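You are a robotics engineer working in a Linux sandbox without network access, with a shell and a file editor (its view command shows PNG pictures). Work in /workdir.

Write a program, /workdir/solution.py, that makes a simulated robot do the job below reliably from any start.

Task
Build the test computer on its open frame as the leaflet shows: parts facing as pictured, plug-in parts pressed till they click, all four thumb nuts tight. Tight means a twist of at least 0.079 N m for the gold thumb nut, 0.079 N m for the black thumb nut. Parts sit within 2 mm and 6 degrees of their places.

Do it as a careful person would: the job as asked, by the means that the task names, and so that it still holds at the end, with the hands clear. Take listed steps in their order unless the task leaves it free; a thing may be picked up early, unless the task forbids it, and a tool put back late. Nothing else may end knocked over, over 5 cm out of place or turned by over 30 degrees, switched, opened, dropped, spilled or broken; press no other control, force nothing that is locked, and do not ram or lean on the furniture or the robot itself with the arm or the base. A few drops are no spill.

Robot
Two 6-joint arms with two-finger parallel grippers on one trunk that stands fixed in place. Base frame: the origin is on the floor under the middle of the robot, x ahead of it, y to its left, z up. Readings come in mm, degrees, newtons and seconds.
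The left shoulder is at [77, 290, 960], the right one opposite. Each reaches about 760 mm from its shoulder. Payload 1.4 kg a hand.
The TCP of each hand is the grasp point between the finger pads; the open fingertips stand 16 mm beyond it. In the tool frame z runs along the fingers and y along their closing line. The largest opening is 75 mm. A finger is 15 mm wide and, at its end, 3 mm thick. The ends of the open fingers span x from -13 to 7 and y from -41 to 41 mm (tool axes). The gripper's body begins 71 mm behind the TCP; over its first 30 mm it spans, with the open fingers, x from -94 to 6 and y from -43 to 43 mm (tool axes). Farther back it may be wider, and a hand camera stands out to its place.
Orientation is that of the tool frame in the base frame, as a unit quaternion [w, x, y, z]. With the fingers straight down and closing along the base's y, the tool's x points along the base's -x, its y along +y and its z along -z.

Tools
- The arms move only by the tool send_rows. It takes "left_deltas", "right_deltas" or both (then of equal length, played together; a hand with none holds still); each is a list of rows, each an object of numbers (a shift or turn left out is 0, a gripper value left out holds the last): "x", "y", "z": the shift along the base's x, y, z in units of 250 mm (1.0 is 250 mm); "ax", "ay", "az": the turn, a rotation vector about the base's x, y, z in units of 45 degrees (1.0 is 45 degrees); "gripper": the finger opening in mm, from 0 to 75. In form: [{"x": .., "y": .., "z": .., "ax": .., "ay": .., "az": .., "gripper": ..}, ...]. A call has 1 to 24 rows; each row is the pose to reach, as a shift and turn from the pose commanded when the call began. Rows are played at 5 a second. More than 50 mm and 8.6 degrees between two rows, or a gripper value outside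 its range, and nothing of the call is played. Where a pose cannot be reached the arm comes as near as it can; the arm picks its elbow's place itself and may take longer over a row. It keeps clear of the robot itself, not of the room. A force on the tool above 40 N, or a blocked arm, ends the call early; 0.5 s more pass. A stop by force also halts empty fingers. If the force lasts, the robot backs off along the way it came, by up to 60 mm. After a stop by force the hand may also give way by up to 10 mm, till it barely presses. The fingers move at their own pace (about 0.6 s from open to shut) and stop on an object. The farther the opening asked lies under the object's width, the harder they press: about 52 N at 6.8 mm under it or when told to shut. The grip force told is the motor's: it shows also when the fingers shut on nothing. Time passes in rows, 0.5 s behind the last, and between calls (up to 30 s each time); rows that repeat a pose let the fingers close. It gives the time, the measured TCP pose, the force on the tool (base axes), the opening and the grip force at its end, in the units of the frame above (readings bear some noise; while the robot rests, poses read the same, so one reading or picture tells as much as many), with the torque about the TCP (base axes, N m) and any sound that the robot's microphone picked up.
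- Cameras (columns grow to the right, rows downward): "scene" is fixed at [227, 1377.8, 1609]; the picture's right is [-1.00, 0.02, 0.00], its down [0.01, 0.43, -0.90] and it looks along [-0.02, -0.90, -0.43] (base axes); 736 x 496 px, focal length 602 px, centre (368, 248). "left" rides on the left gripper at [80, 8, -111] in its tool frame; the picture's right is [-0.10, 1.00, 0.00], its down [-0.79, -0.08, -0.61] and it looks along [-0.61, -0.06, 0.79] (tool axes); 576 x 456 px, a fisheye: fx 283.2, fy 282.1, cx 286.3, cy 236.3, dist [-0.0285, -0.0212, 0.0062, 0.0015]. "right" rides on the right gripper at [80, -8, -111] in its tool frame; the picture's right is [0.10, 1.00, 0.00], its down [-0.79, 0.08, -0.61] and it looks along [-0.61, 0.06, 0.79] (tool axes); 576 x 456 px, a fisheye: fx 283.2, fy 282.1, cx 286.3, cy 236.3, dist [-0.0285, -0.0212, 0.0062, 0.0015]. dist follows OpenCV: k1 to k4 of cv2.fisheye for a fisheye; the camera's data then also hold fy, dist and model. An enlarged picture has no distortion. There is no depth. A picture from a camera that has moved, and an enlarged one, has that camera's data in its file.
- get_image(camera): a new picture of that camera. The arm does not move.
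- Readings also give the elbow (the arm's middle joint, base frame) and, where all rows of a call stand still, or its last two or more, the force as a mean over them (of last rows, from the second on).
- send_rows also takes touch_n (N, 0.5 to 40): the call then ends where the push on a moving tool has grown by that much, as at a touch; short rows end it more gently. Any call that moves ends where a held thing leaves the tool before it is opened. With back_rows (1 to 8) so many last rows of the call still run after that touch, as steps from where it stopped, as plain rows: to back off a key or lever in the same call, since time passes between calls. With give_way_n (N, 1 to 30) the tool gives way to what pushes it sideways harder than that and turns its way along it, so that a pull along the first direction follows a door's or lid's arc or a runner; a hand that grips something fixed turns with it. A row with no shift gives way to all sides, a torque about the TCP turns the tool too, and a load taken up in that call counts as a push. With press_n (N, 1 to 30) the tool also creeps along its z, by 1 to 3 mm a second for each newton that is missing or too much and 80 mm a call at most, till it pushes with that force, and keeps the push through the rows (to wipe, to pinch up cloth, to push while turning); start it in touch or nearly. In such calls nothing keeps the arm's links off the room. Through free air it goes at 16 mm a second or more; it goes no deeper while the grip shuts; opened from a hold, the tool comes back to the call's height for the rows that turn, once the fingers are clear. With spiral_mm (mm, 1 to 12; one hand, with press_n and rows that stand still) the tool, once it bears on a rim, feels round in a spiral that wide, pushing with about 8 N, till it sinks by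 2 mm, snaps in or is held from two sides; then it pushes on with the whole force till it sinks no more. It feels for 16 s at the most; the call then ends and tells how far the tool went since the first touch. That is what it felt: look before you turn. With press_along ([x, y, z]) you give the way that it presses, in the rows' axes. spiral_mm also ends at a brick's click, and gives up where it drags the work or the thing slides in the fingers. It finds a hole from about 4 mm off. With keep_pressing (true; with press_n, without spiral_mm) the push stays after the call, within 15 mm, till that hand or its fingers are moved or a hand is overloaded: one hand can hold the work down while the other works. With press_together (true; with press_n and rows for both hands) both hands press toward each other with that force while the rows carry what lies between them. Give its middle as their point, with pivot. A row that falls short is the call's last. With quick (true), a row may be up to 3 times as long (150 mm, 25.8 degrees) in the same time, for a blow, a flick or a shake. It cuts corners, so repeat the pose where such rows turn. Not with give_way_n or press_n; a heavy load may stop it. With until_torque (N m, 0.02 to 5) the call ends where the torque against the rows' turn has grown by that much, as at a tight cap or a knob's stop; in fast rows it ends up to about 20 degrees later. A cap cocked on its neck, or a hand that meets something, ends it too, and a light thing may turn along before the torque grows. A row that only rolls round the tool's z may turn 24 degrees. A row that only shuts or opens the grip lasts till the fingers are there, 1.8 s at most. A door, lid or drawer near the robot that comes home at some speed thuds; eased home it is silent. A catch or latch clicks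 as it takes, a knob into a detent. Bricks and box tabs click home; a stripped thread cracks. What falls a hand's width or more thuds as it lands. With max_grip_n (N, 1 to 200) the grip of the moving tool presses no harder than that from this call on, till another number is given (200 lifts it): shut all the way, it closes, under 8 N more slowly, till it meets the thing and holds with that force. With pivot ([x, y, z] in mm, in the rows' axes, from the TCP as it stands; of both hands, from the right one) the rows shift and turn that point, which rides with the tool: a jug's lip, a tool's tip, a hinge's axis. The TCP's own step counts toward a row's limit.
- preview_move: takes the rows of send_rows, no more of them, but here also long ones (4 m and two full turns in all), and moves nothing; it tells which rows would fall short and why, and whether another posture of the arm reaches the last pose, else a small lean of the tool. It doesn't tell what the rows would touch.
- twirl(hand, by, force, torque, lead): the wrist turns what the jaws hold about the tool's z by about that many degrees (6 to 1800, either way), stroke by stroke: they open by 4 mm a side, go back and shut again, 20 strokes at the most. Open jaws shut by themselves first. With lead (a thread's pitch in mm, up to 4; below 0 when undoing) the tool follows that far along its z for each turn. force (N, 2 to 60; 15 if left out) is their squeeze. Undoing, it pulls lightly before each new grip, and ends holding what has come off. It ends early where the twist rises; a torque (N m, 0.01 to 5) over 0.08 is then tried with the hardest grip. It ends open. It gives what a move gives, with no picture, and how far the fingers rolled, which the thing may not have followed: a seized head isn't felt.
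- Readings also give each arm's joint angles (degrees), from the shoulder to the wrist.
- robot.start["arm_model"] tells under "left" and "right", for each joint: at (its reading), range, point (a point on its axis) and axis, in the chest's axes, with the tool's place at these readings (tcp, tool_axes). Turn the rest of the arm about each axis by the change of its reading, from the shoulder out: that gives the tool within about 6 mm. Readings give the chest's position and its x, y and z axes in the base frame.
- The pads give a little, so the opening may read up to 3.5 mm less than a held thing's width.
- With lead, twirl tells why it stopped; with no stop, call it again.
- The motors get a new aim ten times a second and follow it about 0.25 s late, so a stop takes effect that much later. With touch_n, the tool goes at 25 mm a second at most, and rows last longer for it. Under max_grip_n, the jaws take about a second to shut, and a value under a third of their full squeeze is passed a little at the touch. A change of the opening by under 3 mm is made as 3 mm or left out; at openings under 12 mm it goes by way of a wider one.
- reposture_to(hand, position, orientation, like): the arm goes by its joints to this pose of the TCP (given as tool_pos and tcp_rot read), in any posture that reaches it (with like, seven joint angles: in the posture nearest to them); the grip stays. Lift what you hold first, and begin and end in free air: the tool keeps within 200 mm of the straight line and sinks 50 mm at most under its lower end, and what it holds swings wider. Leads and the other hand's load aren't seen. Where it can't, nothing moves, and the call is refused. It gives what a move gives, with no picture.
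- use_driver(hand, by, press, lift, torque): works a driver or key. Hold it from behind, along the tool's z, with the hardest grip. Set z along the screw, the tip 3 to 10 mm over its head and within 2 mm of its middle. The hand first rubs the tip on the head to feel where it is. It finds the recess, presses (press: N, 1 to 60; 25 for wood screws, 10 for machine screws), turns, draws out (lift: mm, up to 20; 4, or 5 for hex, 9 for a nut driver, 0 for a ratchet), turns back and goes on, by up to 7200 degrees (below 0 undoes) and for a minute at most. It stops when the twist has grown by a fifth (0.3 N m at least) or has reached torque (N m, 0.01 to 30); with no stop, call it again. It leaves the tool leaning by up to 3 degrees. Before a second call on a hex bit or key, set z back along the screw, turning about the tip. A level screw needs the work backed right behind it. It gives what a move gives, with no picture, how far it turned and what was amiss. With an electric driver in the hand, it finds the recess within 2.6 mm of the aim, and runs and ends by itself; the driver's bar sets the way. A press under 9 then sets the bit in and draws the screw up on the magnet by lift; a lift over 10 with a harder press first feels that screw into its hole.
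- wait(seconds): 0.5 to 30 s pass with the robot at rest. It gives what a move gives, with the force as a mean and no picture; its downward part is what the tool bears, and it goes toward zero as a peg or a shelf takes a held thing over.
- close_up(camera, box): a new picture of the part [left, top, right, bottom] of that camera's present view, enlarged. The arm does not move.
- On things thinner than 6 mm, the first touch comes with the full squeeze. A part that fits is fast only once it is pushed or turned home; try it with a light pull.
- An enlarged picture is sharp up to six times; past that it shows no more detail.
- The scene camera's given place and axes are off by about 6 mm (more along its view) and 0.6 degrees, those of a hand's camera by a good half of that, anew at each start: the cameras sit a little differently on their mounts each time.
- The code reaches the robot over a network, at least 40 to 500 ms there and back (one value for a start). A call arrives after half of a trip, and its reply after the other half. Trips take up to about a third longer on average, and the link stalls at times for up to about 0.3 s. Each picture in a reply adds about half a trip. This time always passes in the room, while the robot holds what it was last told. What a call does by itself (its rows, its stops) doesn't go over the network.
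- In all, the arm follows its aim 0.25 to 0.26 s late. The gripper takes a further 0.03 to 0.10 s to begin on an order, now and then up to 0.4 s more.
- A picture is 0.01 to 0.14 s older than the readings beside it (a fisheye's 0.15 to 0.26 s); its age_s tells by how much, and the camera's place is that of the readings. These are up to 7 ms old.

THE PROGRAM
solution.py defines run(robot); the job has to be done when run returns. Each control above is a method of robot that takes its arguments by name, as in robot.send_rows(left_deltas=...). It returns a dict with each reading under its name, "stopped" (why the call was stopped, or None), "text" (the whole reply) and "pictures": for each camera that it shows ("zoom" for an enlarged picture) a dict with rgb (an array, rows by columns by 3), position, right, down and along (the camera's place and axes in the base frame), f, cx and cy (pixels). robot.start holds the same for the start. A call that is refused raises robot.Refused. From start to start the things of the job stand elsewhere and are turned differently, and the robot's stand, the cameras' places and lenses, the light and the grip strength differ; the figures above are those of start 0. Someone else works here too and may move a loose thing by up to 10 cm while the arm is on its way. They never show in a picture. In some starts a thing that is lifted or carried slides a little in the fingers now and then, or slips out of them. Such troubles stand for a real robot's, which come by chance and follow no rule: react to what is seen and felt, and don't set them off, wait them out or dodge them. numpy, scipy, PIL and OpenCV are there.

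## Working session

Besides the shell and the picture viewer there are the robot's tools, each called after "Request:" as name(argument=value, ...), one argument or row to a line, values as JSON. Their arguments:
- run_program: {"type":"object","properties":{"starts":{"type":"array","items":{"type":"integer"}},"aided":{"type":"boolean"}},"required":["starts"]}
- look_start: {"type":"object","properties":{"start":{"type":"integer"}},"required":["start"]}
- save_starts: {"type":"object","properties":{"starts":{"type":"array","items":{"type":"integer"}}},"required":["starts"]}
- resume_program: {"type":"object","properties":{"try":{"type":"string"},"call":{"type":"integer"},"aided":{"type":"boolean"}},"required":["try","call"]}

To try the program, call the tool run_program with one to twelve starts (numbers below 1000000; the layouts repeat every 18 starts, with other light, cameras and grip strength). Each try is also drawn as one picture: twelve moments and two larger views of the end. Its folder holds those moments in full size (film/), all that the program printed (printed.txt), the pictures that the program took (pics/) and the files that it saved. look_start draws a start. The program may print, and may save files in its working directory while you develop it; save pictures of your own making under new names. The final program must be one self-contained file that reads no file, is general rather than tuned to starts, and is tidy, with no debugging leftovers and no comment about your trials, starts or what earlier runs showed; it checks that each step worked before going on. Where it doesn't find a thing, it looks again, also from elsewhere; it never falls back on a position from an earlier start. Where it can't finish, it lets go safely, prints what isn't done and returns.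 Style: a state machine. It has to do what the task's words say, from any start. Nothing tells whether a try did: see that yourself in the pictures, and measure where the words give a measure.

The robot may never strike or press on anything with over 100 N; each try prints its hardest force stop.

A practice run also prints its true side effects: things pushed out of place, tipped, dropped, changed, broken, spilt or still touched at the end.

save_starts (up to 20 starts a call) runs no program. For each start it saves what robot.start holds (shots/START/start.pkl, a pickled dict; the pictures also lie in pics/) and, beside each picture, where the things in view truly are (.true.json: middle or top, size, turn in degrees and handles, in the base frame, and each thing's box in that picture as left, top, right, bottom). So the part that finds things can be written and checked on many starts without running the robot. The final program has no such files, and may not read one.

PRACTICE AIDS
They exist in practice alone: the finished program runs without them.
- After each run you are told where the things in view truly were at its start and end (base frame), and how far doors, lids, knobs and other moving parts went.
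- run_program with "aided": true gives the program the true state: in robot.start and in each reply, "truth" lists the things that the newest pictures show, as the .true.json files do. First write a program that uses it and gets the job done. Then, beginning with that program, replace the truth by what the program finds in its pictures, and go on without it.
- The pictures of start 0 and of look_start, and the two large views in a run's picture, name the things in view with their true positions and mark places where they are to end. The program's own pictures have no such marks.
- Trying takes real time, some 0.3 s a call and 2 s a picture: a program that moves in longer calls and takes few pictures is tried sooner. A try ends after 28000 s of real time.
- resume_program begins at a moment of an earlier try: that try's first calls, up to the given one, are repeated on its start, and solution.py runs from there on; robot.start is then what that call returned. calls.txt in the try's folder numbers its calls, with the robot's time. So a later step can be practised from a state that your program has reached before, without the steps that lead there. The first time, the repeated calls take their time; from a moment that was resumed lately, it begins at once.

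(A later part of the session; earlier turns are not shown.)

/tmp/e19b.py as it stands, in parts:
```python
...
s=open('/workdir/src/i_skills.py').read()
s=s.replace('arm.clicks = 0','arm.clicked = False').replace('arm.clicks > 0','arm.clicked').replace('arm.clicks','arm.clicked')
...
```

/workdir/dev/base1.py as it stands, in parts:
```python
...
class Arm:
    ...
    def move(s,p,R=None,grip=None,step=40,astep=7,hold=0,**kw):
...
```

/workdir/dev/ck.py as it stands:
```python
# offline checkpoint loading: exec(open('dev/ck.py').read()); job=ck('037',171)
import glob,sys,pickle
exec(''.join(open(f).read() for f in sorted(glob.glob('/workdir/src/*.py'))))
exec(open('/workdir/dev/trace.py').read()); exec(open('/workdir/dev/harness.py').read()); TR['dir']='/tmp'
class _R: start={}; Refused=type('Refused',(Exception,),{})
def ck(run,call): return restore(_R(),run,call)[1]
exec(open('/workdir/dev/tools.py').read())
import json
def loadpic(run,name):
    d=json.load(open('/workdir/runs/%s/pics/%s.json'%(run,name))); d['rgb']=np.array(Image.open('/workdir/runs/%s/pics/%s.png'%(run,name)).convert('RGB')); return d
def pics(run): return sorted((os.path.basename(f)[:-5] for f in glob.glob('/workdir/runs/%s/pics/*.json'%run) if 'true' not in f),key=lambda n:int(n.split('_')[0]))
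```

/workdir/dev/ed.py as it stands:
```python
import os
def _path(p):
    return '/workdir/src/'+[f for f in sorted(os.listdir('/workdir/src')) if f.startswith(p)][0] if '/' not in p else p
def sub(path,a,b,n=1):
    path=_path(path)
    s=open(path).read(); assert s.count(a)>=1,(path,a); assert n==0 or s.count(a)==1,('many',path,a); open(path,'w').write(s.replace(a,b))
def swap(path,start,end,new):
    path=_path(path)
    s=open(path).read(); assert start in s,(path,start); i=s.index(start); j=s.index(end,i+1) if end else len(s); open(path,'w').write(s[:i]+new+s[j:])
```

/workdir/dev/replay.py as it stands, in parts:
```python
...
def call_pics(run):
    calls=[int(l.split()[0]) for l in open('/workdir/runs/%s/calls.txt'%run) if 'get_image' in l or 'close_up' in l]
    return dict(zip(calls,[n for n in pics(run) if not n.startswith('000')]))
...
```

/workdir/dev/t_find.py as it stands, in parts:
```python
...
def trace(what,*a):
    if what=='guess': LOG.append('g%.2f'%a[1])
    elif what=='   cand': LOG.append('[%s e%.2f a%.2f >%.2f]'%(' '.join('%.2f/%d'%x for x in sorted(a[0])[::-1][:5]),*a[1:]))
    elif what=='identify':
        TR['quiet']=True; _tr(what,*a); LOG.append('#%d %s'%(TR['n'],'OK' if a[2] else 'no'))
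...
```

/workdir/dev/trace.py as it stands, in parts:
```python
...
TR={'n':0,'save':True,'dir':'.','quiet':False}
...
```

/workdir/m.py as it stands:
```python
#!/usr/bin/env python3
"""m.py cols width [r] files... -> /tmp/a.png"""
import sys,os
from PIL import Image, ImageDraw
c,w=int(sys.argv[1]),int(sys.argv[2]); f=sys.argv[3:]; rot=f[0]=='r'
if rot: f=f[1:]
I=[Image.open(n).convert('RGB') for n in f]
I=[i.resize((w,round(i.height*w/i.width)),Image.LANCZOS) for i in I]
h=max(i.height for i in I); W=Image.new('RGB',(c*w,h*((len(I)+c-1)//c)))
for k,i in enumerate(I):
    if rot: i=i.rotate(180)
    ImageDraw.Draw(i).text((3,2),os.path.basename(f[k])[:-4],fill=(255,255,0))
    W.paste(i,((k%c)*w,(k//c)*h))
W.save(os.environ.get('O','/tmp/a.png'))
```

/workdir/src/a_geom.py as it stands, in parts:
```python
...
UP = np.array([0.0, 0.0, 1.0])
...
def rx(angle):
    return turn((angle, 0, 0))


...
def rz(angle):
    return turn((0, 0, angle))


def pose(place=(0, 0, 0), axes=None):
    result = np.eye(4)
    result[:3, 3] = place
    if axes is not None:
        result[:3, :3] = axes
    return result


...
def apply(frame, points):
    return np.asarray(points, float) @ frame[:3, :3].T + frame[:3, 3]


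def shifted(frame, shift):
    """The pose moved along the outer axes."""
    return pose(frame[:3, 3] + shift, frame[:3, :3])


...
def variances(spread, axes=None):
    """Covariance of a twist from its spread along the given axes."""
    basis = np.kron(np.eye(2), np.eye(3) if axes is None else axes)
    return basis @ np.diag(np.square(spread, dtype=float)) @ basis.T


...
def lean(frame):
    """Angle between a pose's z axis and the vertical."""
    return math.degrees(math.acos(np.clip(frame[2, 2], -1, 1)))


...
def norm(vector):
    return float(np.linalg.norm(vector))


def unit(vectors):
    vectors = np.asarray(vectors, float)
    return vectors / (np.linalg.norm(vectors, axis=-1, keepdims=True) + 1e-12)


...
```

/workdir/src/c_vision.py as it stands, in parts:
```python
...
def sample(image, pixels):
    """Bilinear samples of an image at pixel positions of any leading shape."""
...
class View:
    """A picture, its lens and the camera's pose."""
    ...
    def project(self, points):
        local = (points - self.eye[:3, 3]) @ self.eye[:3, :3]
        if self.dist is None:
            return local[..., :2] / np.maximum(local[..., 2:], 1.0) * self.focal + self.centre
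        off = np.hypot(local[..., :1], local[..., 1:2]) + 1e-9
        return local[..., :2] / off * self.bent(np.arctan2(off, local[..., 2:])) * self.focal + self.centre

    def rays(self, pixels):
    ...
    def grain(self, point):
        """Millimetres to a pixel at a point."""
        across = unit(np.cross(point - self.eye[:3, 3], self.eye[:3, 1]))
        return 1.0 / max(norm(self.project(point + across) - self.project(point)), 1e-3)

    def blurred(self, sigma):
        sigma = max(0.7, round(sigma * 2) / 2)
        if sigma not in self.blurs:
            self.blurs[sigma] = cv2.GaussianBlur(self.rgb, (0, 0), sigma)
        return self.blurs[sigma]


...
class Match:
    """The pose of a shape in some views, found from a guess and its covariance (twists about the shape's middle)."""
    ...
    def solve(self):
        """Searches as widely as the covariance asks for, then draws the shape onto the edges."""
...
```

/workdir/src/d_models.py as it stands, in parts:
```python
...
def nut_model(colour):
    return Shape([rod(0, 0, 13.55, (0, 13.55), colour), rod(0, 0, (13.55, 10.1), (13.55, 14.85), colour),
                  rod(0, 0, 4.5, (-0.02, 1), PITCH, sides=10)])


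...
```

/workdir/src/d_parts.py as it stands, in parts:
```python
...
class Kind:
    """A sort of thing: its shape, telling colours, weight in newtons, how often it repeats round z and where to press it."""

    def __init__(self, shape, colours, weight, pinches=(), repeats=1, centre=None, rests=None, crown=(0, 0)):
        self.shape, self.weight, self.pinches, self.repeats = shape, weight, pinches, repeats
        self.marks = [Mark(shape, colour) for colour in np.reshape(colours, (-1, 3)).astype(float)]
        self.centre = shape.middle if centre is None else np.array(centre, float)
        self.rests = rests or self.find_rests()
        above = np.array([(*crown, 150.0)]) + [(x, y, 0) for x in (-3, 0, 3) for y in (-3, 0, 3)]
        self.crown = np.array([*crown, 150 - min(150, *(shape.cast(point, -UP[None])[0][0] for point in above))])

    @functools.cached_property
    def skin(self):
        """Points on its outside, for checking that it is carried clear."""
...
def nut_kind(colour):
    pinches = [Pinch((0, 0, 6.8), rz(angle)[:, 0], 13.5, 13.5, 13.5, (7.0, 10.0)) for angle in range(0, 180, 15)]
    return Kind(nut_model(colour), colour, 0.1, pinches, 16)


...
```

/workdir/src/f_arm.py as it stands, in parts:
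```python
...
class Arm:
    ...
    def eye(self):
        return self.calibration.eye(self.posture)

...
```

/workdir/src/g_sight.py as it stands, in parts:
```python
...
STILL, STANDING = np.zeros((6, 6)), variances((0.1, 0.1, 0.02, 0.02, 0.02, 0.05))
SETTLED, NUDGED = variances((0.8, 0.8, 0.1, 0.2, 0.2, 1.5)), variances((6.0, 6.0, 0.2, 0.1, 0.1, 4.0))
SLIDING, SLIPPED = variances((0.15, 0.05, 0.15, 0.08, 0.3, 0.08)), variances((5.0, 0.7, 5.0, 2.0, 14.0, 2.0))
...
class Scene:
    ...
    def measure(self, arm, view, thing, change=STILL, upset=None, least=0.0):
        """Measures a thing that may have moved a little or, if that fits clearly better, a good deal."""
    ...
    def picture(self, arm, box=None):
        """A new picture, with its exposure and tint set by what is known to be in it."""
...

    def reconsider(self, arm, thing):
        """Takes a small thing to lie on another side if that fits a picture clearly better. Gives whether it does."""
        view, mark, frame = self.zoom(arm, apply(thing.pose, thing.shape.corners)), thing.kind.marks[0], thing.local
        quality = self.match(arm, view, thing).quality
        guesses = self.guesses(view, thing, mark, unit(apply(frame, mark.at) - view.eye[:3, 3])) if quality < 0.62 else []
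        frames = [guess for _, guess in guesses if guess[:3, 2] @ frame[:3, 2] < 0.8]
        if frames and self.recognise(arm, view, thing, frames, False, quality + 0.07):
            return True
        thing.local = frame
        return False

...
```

```bash
cd /workdir && sed -n '/^class View/,/^class /p' src/c_vision.py | head -90; sed -n '/^class Thing/,$p' src/e_world.py; grep -n "^def " src/a_geom.py | tr '\n' ' '; sed -n '/def sight_in/,/def lower/p' src/i_skills.py
```

```text
class View:
    """A picture, its lens and the camera's pose."""

    def __init__(self, picture, eye=None, gain=(1.0, 1.0, 1.0)):
        self.rgb = picture["rgb"].astype(np.float32) * np.float32(gain)
        self.size = np.array(self.rgb.shape[1::-1])
        self.focal = np.array([picture["f"], picture.get("fy", picture["f"])], float)
        self.centre = np.array([picture["cx"], picture["cy"]], float) - 0.5
        self.dist = np.array(picture["dist"], float) if "dist" in picture else None
        axes = np.array([picture["right"], picture["down"], picture["along"]], float).T
        self.read = pose(picture["position"], Rotation.from_matrix(axes).as_matrix())
        self.eye = self.read if eye is None else eye
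        self.blurs = {}

    def bent(self, angle):
        square = angle * angle
        k = self.dist
        return angle * (1 + square * (k[0] + square * (k[1] + square * (k[2] + square * k[3]))))

    def project(self, points):
        local = (points - self.eye[:3, 3]) @ self.eye[:3, :3]
        if self.dist is None:
            return local[..., :2] / np.maximum(local[..., 2:], 1.0) * self.focal + self.centre
        off = np.hypot(local[..., :1], local[..., 1:2]) + 1e-9
        return local[..., :2] / off * self.bent(np.arctan2(off, local[..., 2:])) * self.focal + self.centre

    def rays(self, pixels):
        flat = (np.asarray(pixels, float) - self.centre) / self.focal
        if self.dist is None:
            return unit(np.concatenate([flat, np.ones_like(flat[..., :1])], -1)) @ self.eye[:3, :3].T
        off = np.linalg.norm(flat, axis=-1, keepdims=True) + 1e-9
        angle = off.copy()
        for _ in range(6):
            angle = np.minimum(angle + off - self.bent(angle), 1.5)
        return np.concatenate([flat / off * np.sin(angle), np.cos(angle)], -1) @ self.eye[:3, :3].T

    def on_level(self, pixels, height):
        rays = self.rays(pixels)
        return self.eye[:3, 3] + rays * (height - self.eye[2, 3]) / np.minimum(rays[..., 2:], -1e-3)

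    def shows(self, pixels, border=3.0):
        inside = ((pixels > border) & (pixels < self.size - 1 - border)).all(-1)
        if self.dist is not None:
            inside &= np.linalg.norm(pixels - self.centre, axis=-1) < 0.97 * self.focal[0] - border
        return inside

    def grain(self, point):
        """Millimetres to a pixel at a point."""
        across = unit(np.cross(point - self.eye[:3, 3], self.eye[:3, 1]))
        return 1.0 / max(norm(self.project(point + across) - self.project(point)), 1e-3)

    def blurred(self, sigma):
        sigma = max(0.7, round(sigma * 2) / 2)
        if sigma not in self.blurs:
            self.blurs[sigma] = cv2.GaussianBlur(self.rgb, (0, 0), sigma)
        return self.blurs[sigma]


# -------------------------------------------------------------- model fitting

def shaded(colour, normal):
    return colour * np.maximum(0.62 + 0.38 * normal[..., 2:], 0.45)


def points_along(ends, step):
    """Evenly spaced points on a set of edges, with the index of the edge for each."""
    lengths = np.linalg.norm(ends[:, 1] - ends[:, 0], axis=1)
    totals = np.cumsum(lengths)
    marks = np.arange(step / 2, lengths.sum(), step)
    edge = np.minimum(np.searchsorted(totals, marks), len(totals) - 1)
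    share = 1 - (totals[edge] - marks) / lengths[edge]
    return ends[edge, 0] + (ends[edge, 1] - ends[edge, 0]) * share[:, None], edge


class Outline:
class Thing:
    """A thing on the bench or in a hand. Its pose is kept in the world, or in the tool frame while it is held."""

    def __init__(self, name, kind, belief):
        self.name, self.kind, self.shape, self.belief = name, kind, kind.shape, belief
        self.local, self.hand, self.width, self.seen, self.last = None, None, 0.0, False, None
        belief.enrol(self, np.zeros((6, 6)))

    @property
    def pose(self):
        return self.local if self.hand is None else self.hand.tool @ self.local

    @property
    def middle(self):
        return apply(self.pose, self.shape.middle)

    def put(self, local, covariance, hand=None):
        self.local, self.hand, self.seen = local, hand, self.seen and hand is None
        self.belief.reset(self, covariance)

    def put_on(self, carrier, local, covariance):
        self.local, self.hand = carrier.pose @ local, None
        self.belief.derive(self, carrier.rows(self.middle), covariance)

    def square_up(self):
        """Of the poses that look the same, takes the one that is most like a listed way of resting."""
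        poses = [self.local @ pose(axes=rz(360 * k / self.kind.repeats)) for k in range(self.kind.repeats)]
        if self.kind.repeats > 4 and 45 < lean(self.local) < 135:
            self.local = max(poses, key=lambda frame: max(frame[2, :3] @ rest[2, :3] for rest in self.kind.rests))

    def forget(self):
        self.last, self.local, self.hand, self.seen = self.pose, None, None, False

    def correct(self, change):
        if self.local is not None:
            self.local = twisted(self.local, apply(self.local, self.shape.middle), change)

    def rows(self, point):
        """How the thing's twist about a point depends on the filter's state."""
        if self.hand is None:
            return self.belief.rows(self, lever(pose(self.middle), point))
        own = self.belief.rows(self, lever(pose(self.middle, self.hand.tool[:3, :3]), point))
        return own + self.hand.calibration.tool_rows(self.hand.posture, point)
23:def turn(vector): 28:def turn_of(matrix): 33:def rx(angle): 37:def ry(angle): 41:def rz(angle): 45:def pose(place=(0, 0, 0), axes=None): 53:def inverse(frame): 57:def apply(frame, points): 61:def shifted(frame, shift): 66:def raised(frame, height): 70:def turned_about(frame, point, axes): 75:def placed(frames, points): 80:def twisted(frame, middle, twists): 89:def lever(frame, point): 97:def variances(spread, axes=None): 103:def spaced(points, order, distance, count): 114:def blend(first, second, share): 119:def gap(first, second): 124:def heading(frame): 128:def lean(frame): 133:def wrap(angle, period=360.0): 137:def norm(vector): 141:def unit(vectors): 146:def hand_axes(yaw=0.0, pitch=0.0, roll=0.0):     def sight_in(self, arm, thing, seat):
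        """Measures a part and the computer in one picture, and again from the side if the other hand is watching."""
        scene, found, seen = self.scene, False, False
        for k, eye in enumerate([arm, self.other(arm)][:1 + self.other(arm).watching] + [arm]):
            if eye is arm and k and found and seen:
                break
            points = apply(thing.pose, thing.shape.corners)
            points = np.vstack([points[points[:, 2] < points[:, 2].min() + 70], self.place(seat)[:3, 3]])
            wide = eye is arm and (thing.shape.radius > 100 or k and not found)
            view = scene.picture(eye) if wide else scene.zoom(eye, points, 22.0 + 12.0 * (eye is arm and k > 0))
            found |= scene.measure(eye, view, scene.computer, STANDING, NUDGED)
            changes = (STANDING, TOPPLED) if thing.hand is None else (SLIDING if eye is arm else UNSURE, SLIPPED)
            seen |= scene.measure(eye, view, thing, *changes)
        if not found:
            scene.computer.forget()
            raise Trouble("the computer is not where it was")
        return seen

    def call_witness(self, thing):
        """Has the idle hand come and watch a held part from the side."""
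        arm = self.other(thing.hand)
        path = None if arm.watching else self.planner.vantage(arm, thing)
        trace("witness", path and path[-1])
        if path is not None:
            if arm.opening < 70:
                arm.grip(75)
            arm.follow(path)
            arm.watching = True

    def watch(self, arm, thing, seat):
        self.check_hold(arm)
        if not self.sight_in(arm, thing, seat):
            raise Trouble(f"the {thing.name} is not seen in the fingers")

    def hover(self, arm, thing, seat):
        """Brings a held part just over its socket."""
        for attempt in range(4):
            arm.approach(raised(self.place(seat), seat.rim + 2.8) @ inverse(thing.local), 10.0 * UP)
            if attempt == 0:
                self.watch(arm, thing, seat)
            across, heights = self.miss(thing, seat)
            trace("hover", across, heights.min(), heights.max(), arm.goal - arm.posture.q)
            if heights.min() > seat.rim + 14.0:
                raise Trouble(f"the {thing.name} is caught on its way down")
            if norm(across) < 1.0 + 0.2 * attempt:
                return

    def lower(self, arm, thing, seat, height):
```

```bash
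cd /workdir && cat > /tmp/e.py <<'E'
exec(open('/workdir/dev/ed.py').read())
sub('d_parts','''    """A sort of thing: its shape, telling colours, weight in newtons, how often it repeats round z and where to press it."""

    def __init__(self, shape, colours, weight, pinches=(), repeats=1, centre=None, rests=None, crown=(0, 0)):
        self.shape, self.weight, self.pinches, self.repeats = shape, weight, pinches, repeats
''','''    """A sort of thing: its shape, telling colours, weight in newtons, how often it repeats round z and where to press it."""

    def __init__(self, shape, colours, weight, pinches=(), repeats=1, centre=None, rests=None, crown=(0, 0), bored=False):
        self.shape, self.weight, self.pinches, self.repeats, self.bored = shape, weight, pinches, repeats, bored
''')
sub('d_parts','Kind(nut_model(colour), colour, 0.1, pinches, 16)','Kind(nut_model(colour), colour, 0.1, pinches, 16, bored=True)')
sub('g_sight','''    def reconsider(self, arm, thing):''','''    def turn_about(self, view, thing):
        """Takes a nut to be the other way round if its foot shows no hole, or its top shows one. Gives whether it does."""
        frame, top, toward = thing.pose, thing.shape.high[2], unit(view.eye[:3, 3] - thing.middle)
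        end, circle = top * (frame[:3, 2] @ toward > 0), np.array([rz(angle)[0] for angle in range(0, 360, 20)])

        def brightness(points):
            return sample(view.blurred(1.0), view.project(apply(frame, points + end * UP))).sum(-1)

        if not thing.kind.bored or abs(frame[:3, 2] @ toward) < 0.4 or view.grain(thing.middle) > 0.6:
            return False
        contrast = min(brightness(0.8 * circle + off).mean() for off in 1.0 * circle) / np.percentile(brightness(4.0 * circle), 35)
        trace("hole", thing.name, end, contrast, frame[:3, 2] @ toward)
        if contrast > 0.62 if end else contrast < 0.8:
            return False
        thing.local = thing.local @ pose(top * UP, rx(180))
        return True

    def reconsider(self, arm, thing):''')
E
python3 /tmp/e.py; grep -n "self.high\|self.low" src/c_vision.py | head -3
cat > dev/t_hole.py <<'E'
exec(open('/workdir/dev/ck.py').read())
import re
TR['save']=False
for run in sys.argv[1:]:
    names=pics(run); cks=[(int(m.group(1)),m.group(2),m.group(3)) for m in re.finditer(r'== checkpoint (\d+) (pick|deliver) (\w+ nut)',open('/workdir/runs/%s/printed.txt'%run).read())]
    for call,state,name in cks[:14]:
        job=ck(run,call); t=job.thing
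        if t.local is None: continue
        n=[n for n in names if int(n.split('_')[0])>call][0]; d=loadpic(run,n)
        if 'zoom' not in n or state!='pick': continue
        v=View(d); mid=t.middle; far=norm(mid-v.eye[:3,3]); ray=v.rays(v.size/2)
        frame=shifted(t.pose,v.eye[:3,3]+ray*far-mid)
        m=Match([v],t.shape,frame,variances((4,4,4,4,4,1)),[]).solve()
        t.local=m.frame; print(run,call,n,name,'sup%.2f'%m.support,'lean%d'%lean(m.frame),'grain%.2f'%v.grain(t.middle),end=' '); print(job.scene.turn_about(v,t))
E
OMP_NUM_THREADS=1 python3 dev/t_hole.py 054_start19 054_start30 052_start26 052_start51 050_start28 049_start23 2>&1 | paste - - | cut -c1-150
```

```text
95:        self.low, self.high = self.corners.min(0), self.corners.max(0)
96:        self.middle, self.radius = (self.low + self.high) / 2, norm(self.high - self.low) / 2
102:        return self.corners[self.corners[:, 2] < self.low[2] + 0.5]
054_start19 58 059_zoom gold nut sup0.16 lean2 grain0.30 hole gold nut 14.85 0.95226747 0.94	False
054_start19 78 087_zoom gold nut sup0.36 lean0 grain0.31 hole gold nut 14.85 1.110311 0.82	False
054_start19 179 181_zoom gold nut sup0.41 lean0 grain4.07 False	054_start19 226 228_zoom gold nut sup0.33 lean1 grain0.25 hole gold nut 14.85 1.001171
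False	054_start19 355 362_zoom black nut sup0.40 lean3 grain0.50 hole black nut 14.85 1.2071365 0.85
False	054_start19 373 376_zoom black nut sup0.24 lean16 grain0.18 hole black nut 14.85 0.7899484 0.75
False	054_start19 443 449_zoom black nut sup0.31 lean2 grain0.20 hole black nut 14.85 1.0797683 0.84
False	054_start30 97 099_zoom black nut sup0.25 lean1 grain0.14 hole black nut 14.85 0.8771599 0.91
False	054_start30 113 122_zoom black nut sup0.59 lean2 grain0.11 hole black nut 14.85 1.0129364 0.92
False	054_start30 130 132_zoom gold nut sup0.28 lean2 grain0.12 hole gold nut 14.85 0.91467685 0.87
False	054_start30 148 152_zoom gold nut sup0.29 lean4 grain0.22 hole gold nut 14.85 1.0165071 0.89
False	054_start30 264 268_zoom gold nut sup0.53 lean1 grain3.61 False
054_start30 311 313_zoom gold nut sup0.26 lean1 grain0.13 hole gold nut 14.85 1.0231119 0.84	False
054_start30 435 439_zoom black nut sup0.07 lean1 grain0.28 hole black nut 14.85 0.97544485 0.94	False
052_start26 90 091_zoom gold nut sup0.28 lean3 grain0.26 hole gold nut 14.85 1.0417932 0.71	False
052_start26 107 109_zoom black nut sup0.56 lean2 grain0.11 hole black nut 14.85 1.0143499 0.9	False
052_start26 212 214_zoom gold nut sup0.37 lean2 grain2.82 False	052_start26 273 302_zoom gold nut sup0.29 lean1 grain0.19 hole gold nut 14.85 1.025007
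False	052_start26 610 621_zoom black nut sup0.46 lean4 grain0.13 hole black nut 14.85 1.0096551 0.83
False	052_start51 102 103_zoom gold nut sup0.24 lean1 grain0.15 hole gold nut 14.85 0.97609663 0.9
False	052_start51 132 137_zoom gold nut sup0.30 lean3 grain0.27 hole gold nut 14.85 1.1105622 0.85
False	052_start51 237 240_zoom gold nut sup0.27 lean0 grain2.64 False
052_start51 290 293_zoom gold nut sup0.33 lean7 grain0.24 hole gold nut 14.85 0.9441127 0.89	False
052_start51 471 476_zoom black nut sup0.05 lean0 grain0.03 False	052_start51 519 527_zoom black nut sup0.36 lean7 grain0.28 hole black nut 14.85 1.187
False	050_start28 103 104_zoom gold nut sup0.22 lean3 grain0.16 hole gold nut 14.85 0.5723294 0.89
True	050_start28 119 122_zoom black nut sup0.30 lean0 grain0.26 hole black nut 14.85 0.6633099 0.82
False	050_start28 135 142_zoom black nut sup0.25 lean0 grain0.27 hole black nut 14.85 0.6805892 0.82
False	050_start28 154 155_zoom gold nut sup0.23 lean0 grain0.22 hole gold nut 14.85 0.9549967 0.84
False	050_start28 364 365_zoom gold nut sup0.39 lean2 grain0.18 hole gold nut 14.85 1.0067292 0.92
False	049_start23 92 094_zoom black nut sup0.28 lean1 grain0.12 hole black nut 14.85 0.98495656 0.9
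False	049_start23 109 116_zoom black nut sup0.31 lean2 grain0.15 hole black nut 14.85 0.99529 0.91
False	049_start23 124 128_zoom gold nut sup0.26 lean1 grain0.23 hole gold nut 14.85 1.3161646 0.84
False	049_start23 209 212_zoom gold nut sup0.73 lean4 grain1.96 False
049_start23 258 260_zoom gold nut sup0.40 lean7 grain0.29 hole gold nut 14.85 1.0858861 0.81	False
049_start23 736 738_zoom black nut sup0.65 lean1 grain0.12 hole black nut 14.85 1.0051036 0.78	False
```

```bash
cd /workdir && cat dev/replay.py | head -50; sed -n '373,382p' runs/054_start19/calls.txt | cut -c1-250; cat runs/054_start19/pics/376_zoom.json | head -c 900; sed -n '/def picture/,/def play/p' src/f_arm.py
```

```text
# offline pictures of a run: job,arm=at_pictures(run,ck_before,ck_after) ; arm.picture() gives recorded or resampled views
exec(open('/workdir/dev/ck.py').read())
def call_pics(run):
    calls=[int(l.split()[0]) for l in open('/workdir/runs/%s/calls.txt'%run) if 'get_image' in l or 'close_up' in l]
    return dict(zip(calls,[n for n in pics(run) if not n.startswith('000')]))
def cks(run): return [(int(l.split()[2]),*l.split(' t=')[0].split(None,4)[3:]) for l in open('/workdir/runs/%s/printed.txt'%run) if l.startswith('== checkpoint')]
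class Fake:
    def __init__(s,side,P): s.side=side; s.P=P
    def get_image(s,camera): return dict(pictures={camera:s.P[0]})
    def close_up(s,camera,box):
        w=View(s.P[0]); w.eye=pose(); l,t,r,b=box
        rays=w.rays(np.array([(l,t),(r,t),(l,b),(r,b),((l+r)/2,t),((l+r)/2,b),(l,(t+b)/2),(r,(t+b)/2)])); fl=rays[:,:2]/np.maximum(rays[:,2:],.2)
        lo,hi=fl.min(0),fl.max(0); f=576/(hi-lo).max(); c=288-f*(lo+hi)/2
        d={k:s.P[0][k] for k in('position','right','down','along')}; d.update(f=f,cx=c[0],cy=c[1],rgb=np.zeros((576,576,3),np.uint8))
        v=View(d); v.eye=pose(); R=v.rays(np.stack(np.meshgrid(np.arange(576),np.arange(576)),-1))
        for p in sorted(s.P,key=lambda p:p['f']):
            u=View(p); u.eye=pose(); px=u.project(R*500); ok=u.shows(px,0.)|(p is s.P[0]); d['rgb'][ok]=sample(p['rgb'],px)[ok]
        return dict(pictures=dict(zoom=d))
def at_pictures(run,a,b):
    names=[n for c,n in call_pics(run).items() if a<c<=b]; side=[n.split('_')[1] for n in names if 'zoom' not in n][0]
    names=names[[k for k,n in enumerate(names) if 'zoom' not in n][0]:]
    job,old=ck(run,b),ck(run,a); arm=job.arms[side=='right']
    for t,o in zip(job.scene.things,old.scene.things):
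        if o.local is None: t.local,t.hand,t.last=None,None,o.last
    arm.robot=Fake(side,[loadpic(run,n) for n in names]); return job,arm
373 805.6 s close_up
374 810.4 s send_rows
375 814.7 s send_rows
376 814.8 s close_up
377 815.5 s close_up
378 819.6 s send_rows
379 822.2 s send_rows
380 822.3 s close_up
381 825.6 s send_rows
382 826.8 s send_rows
{"position": [381.3, 596.1, 923.8], "right": [0.763, 0.646, -0.0256], "down": [0.511, -0.5784, 0.6359], "along": [0.3959, -0.4982, -0.7714], "f": 1642.6, "cx": 306.9, "cy": 675.8, "age_s": 0.186}    def picture(self, box=None):
        """A picture, or an enlarged part of one, taken while the arm is at rest."""
        for _ in range(4):
            if box is None:
                picture = self.robot.get_image(camera=self.side)["pictures"][self.side]
            else:
                picture = self.robot.close_up(camera=self.side, box=[float(edge) for edge in box])["pictures"]["zoom"]
            view, before = View(picture, gain=self.gain), self.posture.q
            self.posture.q = self.chain.joints(view.read @ inverse(self.calibration.mount))
            if np.abs(self.posture.q - before).max() < 0.4:
                break
            trace("swinging", self.posture.q - before)
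        self.calibration.wander(1.0)
        view.eye = self.eye
        return view

    def yielding(self, q, force, point):
        """Degrees that the joints give way to a force at a point in the tool frame."""
        points, hinges, tool = self.chain.links(q)
        return (np.cross(apply(tool, point) - points, force) * hinges).sum(1) / self.STIFFNESS

    def command(self, q, way):
        """The joint command under which the arm stops at q when it comes from a given side."""
        aim = q + self.leads.mean(0) + way * (self.leads[1] - self.leads[0]) / 2
        if self.load is not None:
            aim = aim + self.yielding(q, UP * self.load.kind.weight, apply(self.load.local, self.load.kind.centre))
        return aim

    def play(self, aims, opening=None, **options):
```

```bash
cd /workdir && cat > dev/t_hole.py <<'E'
exec(open('/workdir/dev/replay.py').read())
import re
TR['save']=False
class Tape:
    def __init__(s,run,call): s.run=run; s.names=[n for c,n in call_pics(run).items() if c>call]
    def next(s): return loadpic(s.run,s.names.pop(0))
    def close_up(s,camera,box): return dict(pictures=dict(zoom=s.next()))
    def get_image(s,camera): return dict(pictures={camera:s.next()})
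if __name__=='__main__':
  for run in sys.argv[1:]:
    todo=[(int(m.group(1)),m.group(2),m.group(3)) for m in re.finditer(r'== checkpoint (\d+) (pick|deliver) (\w+ nut)',open('/workdir/runs/%s/printed.txt'%run).read())]
    for call,state,name in todo[:14]:
        job=ck(run,call); t=job.thing; arm=job.move.arm; S=job.scene
        if t.local is None or (state=='deliver' and isinstance(job.goal,Aside)): continue
        arm.robot=Tape(run,call); TR['quiet']=True; out=[]
        for k in range(2):
            try: arm.picture([0,0,9,9]); 
            except Exception as e: break
            arm.robot=Tape(run,call); arm.robot.names=arm.robot.names[k:]
            v=S.picture(arm,[0,0,9,9]); arm.robot=Tape(run,call); arm.robot.names=arm.robot.names[k+1:]
            if state=='deliver': S.measure(arm,v,S.computer,STANDING,NUDGED)
            ok=S.measure(arm,v,t,*((SETTLED,NUDGED) if state=='pick' else (SLIDING,SLIPPED)))
            L=[]; tr=trace; trace=lambda *a:L.append(np.round(a[2:],2).tolist()); keep=t.local; r=S.turn_about(v,t); t.local=keep; trace=tr
            out.append((ok,round(v.grain(t.middle),2),L,r))
        print(run,call,state,name,*out)
E
OMP_NUM_THREADS=1 python3 dev/t_hole.py 054_start19 054_start30 052_start26 050_start28 2>&1 | cut -c1-170
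```

```text
054_start19 58 pick gold nut (True, 0.12, [[14.85, 1.01, 0.91]], False) (True, 0.12, [[14.85, 1.01, 0.91]], False)
054_start19 78 pick gold nut (True, 0.12, [[14.85, 1.01, 0.91]], False) (True, 0.12, [[14.85, 1.01, 0.91]], False)
054_start19 179 pick gold nut (True, 0.12, [[14.85, 0.99, 0.91]], False) (True, 0.12, [[14.85, 0.99, 0.91]], False)
054_start19 189 deliver gold nut (np.False_, 0.09, [[14.85, 0.77, 0.84]], False) (np.False_, 0.09, [[14.85, 0.73, 0.84]], False)
054_start19 226 pick gold nut (True, 0.12, [[14.85, 1.0, 0.91]], False) (True, 0.12, [[14.85, 1.0, 0.91]], False)
054_start19 238 deliver gold nut (np.False_, 0.11, [[14.85, 1.08, 0.84]], False) (np.False_, 0.14, [[14.85, 0.78, 0.84]], False)
054_start19 355 pick black nut (True, 0.12, [[14.85, 1.01, 0.91]], False) (True, 0.12, [[14.85, 1.01, 0.92]], False)
054_start19 365 deliver black nut (np.False_, 0.53, [[14.85, 0.95, 0.84]], False) (np.False_, 0.1, [[14.85, 1.0, 0.84]], False)
054_start19 373 pick black nut (True, 0.12, [[14.85, 0.05, 0.95]], True) (True, 0.12, [[14.85, 0.05, 0.95]], True)
054_start19 383 deliver black nut (True, 0.11, [[14.85, 0.22, 0.82]], True) (True, 0.11, [[14.85, 0.22, 0.82]], True)
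054_start19 443 pick black nut (True, 0.12, [[14.85, 0.07, 0.91]], True) (True, 0.12, [[14.85, 0.08, 0.91]], True)
054_start30 97 pick black nut (True, 0.11, [[14.85, 1.01, 0.92]], False) (True, 0.11, [[14.85, 1.01, 0.92]], False)
054_start30 113 pick black nut (True, 0.11, [[14.85, 1.03, 0.92]], False) (True, 0.11, [[14.85, 1.02, 0.92]], False)
054_start30 130 pick gold nut (True, 0.11, [[14.85, 1.03, 0.92]], False) (True, 0.11, [[14.85, 1.04, 0.92]], False)
054_start30 148 pick gold nut (True, 0.11, [[14.85, 1.02, 0.91]], False) (True, 0.11, [[14.85, 1.01, 0.91]], False)
054_start30 264 pick gold nut (True, 0.11, [[14.85, 1.0, 0.92]], False) (True, 0.11, [[14.85, 1.0, 0.92]], False)
054_start30 273 deliver gold nut (np.False_, 0.09, [[14.85, 1.03, 0.85]], False) (np.False_, 0.09, [[14.85, 1.02, 0.85]], False)
054_start30 311 pick gold nut (True, 0.12, [[14.85, 0.99, 0.92]], False) (True, 0.12, [[14.85, 1.0, 0.91]], False)
054_start30 321 deliver gold nut (np.False_, 0.12, [[14.85, 0.96, 0.85]], False) (np.False_, 0.14, [[14.85, 0.78, 0.85]], False)
054_start30 435 pick black nut (True, 0.11, [[14.85, 1.0, 0.92]], False) (True, 0.11, [[14.85, 0.99, 0.92]], False)
054_start30 444 deliver black nut (np.False_, 0.09, [[14.85, 0.99, 0.85]], False) (np.False_, 0.09, [[14.85, 1.0, 0.85]], False)
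052_start26 90 pick gold nut (np.False_, 0.12, [[14.85, 1.0, 0.63]], False) (np.False_, 0.1, [[14.85, 0.98, 0.5]], False)
052_start26 107 pick black nut (np.False_, 0.14, [[14.85, 1.8, 0.79]], False) (np.False_, 0.12, [[14.85, 1.01, 0.66]], False)
052_start26 212 pick gold nut (np.False_, 0.2, [[14.85, 1.0, 0.41]], False) (np.False_, 0.02, [[14.85, 1.0, 0.58]], False)
052_start26 221 deliver gold nut (np.False_, 0.14, [[14.85, 0.93, 0.83]], False) (np.False_, 0.16, [[14.85, 0.59, 0.83]], True)
052_start26 273 pick gold nut (np.False_, 0.34, [], False) (np.False_, 0.36, [], False)
052_start26 283 deliver gold nut (True, 0.13, [], False) (True, 0.12, [], False)
052_start26 513 pick black nut (np.False_, 0.0, [], False) (np.False_, 0.0, [], False)
052_start26 524 deliver black nut (True, 0.13, [[14.85, 1.0, 0.44]], False) (np.False_, 0.1, [[14.85, 0.9, 0.44]], False)
052_start26 610 pick black nut (np.False_, 0.25, [], False) (np.False_, 0.07, [[14.85, 1.0, 0.62]], False)
052_start26 618 deliver black nut (np.False_, 0.1, [], False) (np.False_, 0.14, [], False)
050_start28 103 pick gold nut (np.False_, 0.14, [[14.85, 1.02, 0.8]], False) (np.False_, 0.11, [[14.85, 1.01, 0.67]], False)
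050_start28 119 pick black nut (np.False_, 0.15, [[14.85, 1.0, 0.47]], False) (np.False_, 0.13, [], False)
050_start28 135 pick black nut (np.False_, 0.14, [[14.85, 1.0, 0.77]], False) (np.False_, 0.12, [[14.85, 1.0, 0.65]], False)
050_start28 154 pick gold nut (np.False_, 0.18, [[14.85, 1.01, 0.6]], False) (np.False_, 0.17, [[14.85, 1.0, 0.47]], False)
050_start28 259 pick gold nut (np.False_, 0.21, [[14.85, 1.0, 0.79]], False) (np.False_, 0.21, [[14.85, 1.0, 0.79]], False)
050_start28 268 deliver gold nut (np.False_, 0.54, [[14.85, 1.01, 0.83]], False) (np.False_, 0.1, [[14.85, 1.01, 0.83]], False)
050_start28 277 pick gold nut (np.False_, 0.98, [], False) (np.False_, 0.27, [[14.85, 1.02, 0.99]], False)
050_start28 289 deliver gold nut (np.False_, 0.55, [[14.85, 0.88, 0.67]], False) (np.False_, 0.18, [[14.85, 1.0, 0.67]], False)
050_start28 345 pick gold nut (np.False_, 0.05, [[14.85, 0.63, 0.45]], False) (np.False_, 0.04, [], False)
050_start28 364 pick gold nut (np.False_, 1.37, [], False) (np.False_, 0.01, [[14.85, 1.0, 0.71]], False)
```

```bash
cd /workdir && sed -n '/^def likeness/,/^def \|^class /p' src/c_vision.py; sed -n '/^def cast/,/^def \|^class /p' src/c_vision.py;  sed -n '/^class Evidence/,/^class /p' src/c_vision.py; sed -n '/    def colouring/,/^class \|    def /p' src/c_vision.py; sed -n '/^def processor_model/,/^def nut_model/p;/^def button_model/,/^def cooler_model/p' src/d_models.py; head -12 src/d_models.py
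```

```text
def likeness(seen, expected):
    """How well seen colours agree with expected ones, from 0 to 1; one half where none is expected."""
    want = tones(np.nan_to_num(expected, nan=100.0))
    miss = tones(seen) - want
    slack = 0.13 + 0.3 * np.hypot(want[..., 1], want[..., 2])
    dimming = np.where(miss[..., 0] < 0, 0.62, 0.48)
    value = np.exp(-0.5 * ((miss[..., 0] / dimming) ** 2 + (miss[..., 1] ** 2 + miss[..., 2] ** 2) / slack ** 2))
    return np.where(np.isnan(expected[..., 0]), 0.5, value)


class View:
def cast(things, origin, rays, favour=0.0):
    """Depth, colour, normal and index of what each ray meets among (shape, pose) pairs. The first wins close calls."""
    depth, which = np.full(len(rays), np.inf), np.full(len(rays), -1)
    colour, normal = np.full((len(rays), 3), np.nan), np.zeros((len(rays), 3))
    for k, (shape, frame) in enumerate(things):
        toward = apply(frame, shape.middle) - origin
        chosen = np.flatnonzero(toward @ toward - (rays @ toward) ** 2 <= shape.radius ** 2)
        if len(chosen):
            reach, face = shape.cast(apply(inverse(frame), origin), rays[chosen] @ frame[:3, :3])
            hit = reach < depth[chosen] - favour * (which[chosen] == 0)
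            chosen, face = chosen[hit], face[hit]
            depth[chosen], which[chosen] = reach[hit], k
            colour[chosen], normal[chosen] = shape.colours[face], shape.normals[face] @ frame[:3, :3].T
    return depth, colour, normal, which


# ------------------------------------------------------------------ pictures

def sample(image, pixels):
class Evidence:
    """Tells how much better the part of a picture round a point is explained with a shape in it than without."""

    def __init__(self, view, shape, others, point):
        self.view, self.shape, self.point = view, shape, point
        self.step = max(shape.radius / view.grain(point) / 25, 1.0)
        self.low = view.project(point) - 55 * self.step
        grid = self.low + self.step * np.moveaxis(np.indices((111, 111)), 0, -1)
        depth, colour, normal, _ = cast(others, view.eye[:3, 3], view.rays(grid.reshape(-1, 2)))
        expected, self.seen = shaded(colour, normal).reshape(111, 111, 3), sample(view.blurred(0.5 * self.step), grid)
        slack = min(round(1.5 / self.step / view.grain(point)), 3) or 1
        shifts = itertools.product((-slack, 0, slack), repeat=2)
        self.usual = np.max([likeness(self.seen, np.roll(expected, shift, (0, 1))) for shift in shifts], axis=0)
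        self.depth = np.where(view.shows(grid), depth.reshape(111, 111), 0.0)

    def rate(self, frames):
        """For some poses: the gain summed over what shows, and how much shows. Areas are shares of the shape's usual one."""
        ways, points, colours, normals, areas = aspects(self.shape)
        origin, axes = self.view.eye[:3, 3], frames[:, :3, :3]
        sight = origin - placed(frames, self.shape.middle[None])[:, 0]
        own = unit(np.einsum("kij,ki->kj", axes, sight))
        k = (own @ ways.T).argmax(1)
        points = placed(frames, points[k])
        cells = tuple(np.moveaxis(np.clip(np.rint((self.view.project(points) - self.low) / self.step), 0, 110).astype(int), -1, 0))
        reach = np.linalg.norm(points - origin, axis=-1)
        areas = areas[k] * np.maximum(np.einsum("kij,kj->ki", normals[k], own), 0) * (reach < self.depth[cells] + 4.0)
        areas *= (norm(self.point - origin) / reach) ** 2
        value = likeness(self.seen[cells], shaded(colours[k], normals[k] @ axes.swapaxes(1, 2)))
        return (np.log((value + 0.15) / (self.usual[cells] + 0.15)) * areas).sum(1), areas.sum(1)


def peaks(scores, offsets):
    """Keeps only the local maxima of each profile, at their exact offsets."""
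    left, centre, right = scores[:, :-2], scores[:, 1:-1], scores[:, 2:]
    top = (centre > left) & (centre >= right)
    exact = 0.5 * (left - right) / np.minimum(left - 2 * centre + right, -1e-9)
    return centre * top, offsets[1:-1] + np.clip(exact, -0.5, 0.5) * (offsets[1] - offsets[0])


class Match:
    def colouring(self):
        """How well the colours agree at the fitted pose."""
        patterns = [Pattern(view, self.shape, self.frame, self.others) for view in self.views]
        seen = [pattern.own.sum() * 1.0 for pattern in patterns]
        return sum(p.rate(self.frame[None])[0] * n for p, n in zip(patterns, seen)) / (sum(seen) + 1)

    def solve(self):
def processor_model():
    def cut(half, corner):
        return [(half, half), (corner - half, half), (-half, half - corner), (-half, -half), (half, -half)]

    stripe = [(-16.6, 5.7), (-5.7, 16.6), (-9.4, 16.6), (-16.6, 9.4)]
    return Shape([prism(cut(20, 7), (0, 1.6), GREEN), prism(cut(18.5, 7.3), (1.6, 4.7), SILVER),
                  prism(stripe, (4.7, 4.75), SCARLET)])


def contact_frame_model():
    solids = well(0, 0, (54, 54), (0, 7), 8, RED, BEVEL)
    for side in (1, -1):
        solids += [box((-9, 9), span(side * 38.5, 25), (0, 7), RED),
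                   rod(0, side * STUD_SPREAD, 4.7, (-0.03, 7.03), (50, 22, 20))]
    return Shape(solids)


PLATE_TOP, BOARD_ON_FRAME = 10.6, (0.0, 20.0, 22.2)
STUDS = [(x, BOARD_ON_FRAME[1] + y) for x in (-HOLE_SPREAD, HOLE_SPREAD) for y in (-HOLE_SPREAD, HOLE_SPREAD)]


def frame_model():
    """Origin: on the bench under the middle of the plate."""
    arc = np.radians(np.linspace(0, 90, 4))
    arc = 8 * np.c_[np.cos(arc), np.sin(arc)]
    outline = np.vstack([arc @ rz(90 * k)[:2, :2].T + np.multiply(corner, (92, 112))
                         for k, corner in enumerate(((1, 1), (-1, 1), (-1, -1), (1, -1)))])
    z = PLATE_TOP
    solids = [prism(outline, (4.6, z), (60, 61, 61)), box((-88, 88), (-108, 108), (0, 4.6), None, sharp=False),
              *well(35, -101, (76.8, 13.9), (z, z + 22), 3, (170, 94, 44), BEVEL),
              box(span(35, 75), span(-101, 12), (z, z + 1), (80, 46, 28)),
              *well(-62, -99, (22.7, 22.7), (z, z + 5.2), 3, WHITE, BEVEL)]
    for x, y in STUDS:
        solids += threaded_stud(x, y, (z, z + 10, z + 19.3), BRASS, 9.8, 30)
    return Shape(solids)


def nut_model(colour):
def button_model():
    foot, body = (-7.2, 7.2), (-8, 8)
    return Shape([Solid(oblong(foot, foot, 0), oblong(body, body, 0.8), BLACK), box(body, body, (0.8, 17.1), BLACK),
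                  rod(0, 0, 12.5, (17.1, 21.1), (46, 108, 60))])


def memory_model():
    section = [(-3.4, 7), (3.4, 7), (3.4, 31.7), (2.3, 32.8), (-2.3, 32.8), (-3.4, 31.7)]
    return Shape([Solid(*(level(section, y)[:, [0, 2, 1]] for y in (-66.3, 66.3)), (94, 72, 140)),
                  box((-0.8, 0.8), (-66.5, 66.5), (0, 7), CONTACTS), box((-3.6, 3.6), (34.2, 64.5), (27.8, 32.9), SNOW),
                  box((-3.5, 0), (10.1, 51.4), (12.2, 26.6), SNOW)])


def power_model():
    cans = [rod(-17.9 - 8.2 * k, 1.6, 7.3, (4.6, 22.4), SILVER, pose(axes=ry(90)), sides=10) for k in range(3)]
    choke = [(-21, 11.2), (1, 11.2), (2.4, 12.6), (2.4, 35), (1, 36.4), (-21, 36.4), (-22.4, 35), (-22.4, 12.6)]
    return Shape([box((-25, 25), (-4, 4), (0, 11), WHITE), box((-24, 24), (-4.05, -2.3), (11, 38), (175, 148, 50)),
                  Solid(*(level(choke, y)[:, [0, 2, 1]] for y in (-2.3, 4.2)), GREY), *cans])


def drive_model():
    return Shape([box((-35, 35), (-3.5, 3.5), (0, 8), BLACK), box((-35, 35), (-3.5, 3.5), (8, 100), (70, 126, 130)),
                  box((-35.3, -20.1), (-3.8, 3.8), (94.3, 100.1), SNOW),
                  box((-28.2, 28.2), (-3.55, 0), (31.5, 79.6), SNOW),
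                  box((-28.2, 28.2), (-3.55, 0), (79.6, 92), (225, 125, 45))])


def card_model():
    return Shape([box((-72, 70.2), (-0.8, 0.8), (9.3, 68), (128, 60, 62)), box((-42.5, 42.5), (-0.8, 0.8), (0, 9.3), CONTACTS),
                  box((-66, 43.5), (0.8, 15.9), (16.2, 66), BLACK), box((70.2, 71.2), (-1.8, 17), (9.6, 77.4), SILVER),
                  box((57, 70.2), (0.8, 12.1), (24, 52.6), (42, 74, 125))])


CRADLE_AT = (-34.0, 0.0, 28.0)


def cooler_model():


# -------------------------------------------------------------------- models
# A part's axes are those of the finished computer: x away from the viewer of the leaflet, y to the left, z up.

FINGER = (74, 77, 76)
TIP = 16.0
FINGER_LEVELS = ((TIP, -5.9, 0.1, 2.8), (-11.3, -29.7, 0.9, 7.6), (-52.0, -65.4, 3.5, 24.5))


def hand_body():
    """Gripper body, wrist and camera in the tool frame."""
```

```bash
cd /workdir && grep -E "meas (processor|contact frame)" runs/054_start30/printed.txt | cut -c1-60; ./m.py 3 420 $(grep -E "meas (processor|contact frame)" runs/054_start30/printed.txt | awk '{print "runs/054_start30/m"$1".jpg"}' | tail -12 | sed -n '1p;2p;6p;7p;8p;12p')
```

```text
004 meas contact frame ok  q0.78 s0.74 c0.82 n629 su0.3 tw[ 
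005 meas processor     ok  q0.83 s0.81 c0.85 n657 su0.7 tw[ 
090 meas processor     ok  q0.81 s0.76 c0.86 n801 su0.5 tw[-
091 meas processor     ok  q0.74 s0.73 c0.76 n873 su0.6 tw[-
093 meas processor     ok  q0.81 s0.84 c0.79 n570 su0.5 tw[ 
095 meas processor     ok  q0.76 s0.77 c0.76 n612 su0.3 tw[-
097 meas processor     ok  q0.79 s0.83 c0.76 n667 su0.4 tw[-
098 meas contact frame ok  q0.75 s0.74 c0.76 n637 su0.5 tw[ 
099 meas contact frame ok  q0.70 s0.73 c0.67 n642 su0.4 tw[-
101 meas contact frame ok  q0.71 s0.74 c0.68 n612 su0.6 tw[ 
103 meas contact frame ok  q0.70 s0.73 c0.68 n605 su0.4 tw[ 
105 meas contact frame ok  q0.74 s0.74 c0.74 n590 su1.0 tw[-
```

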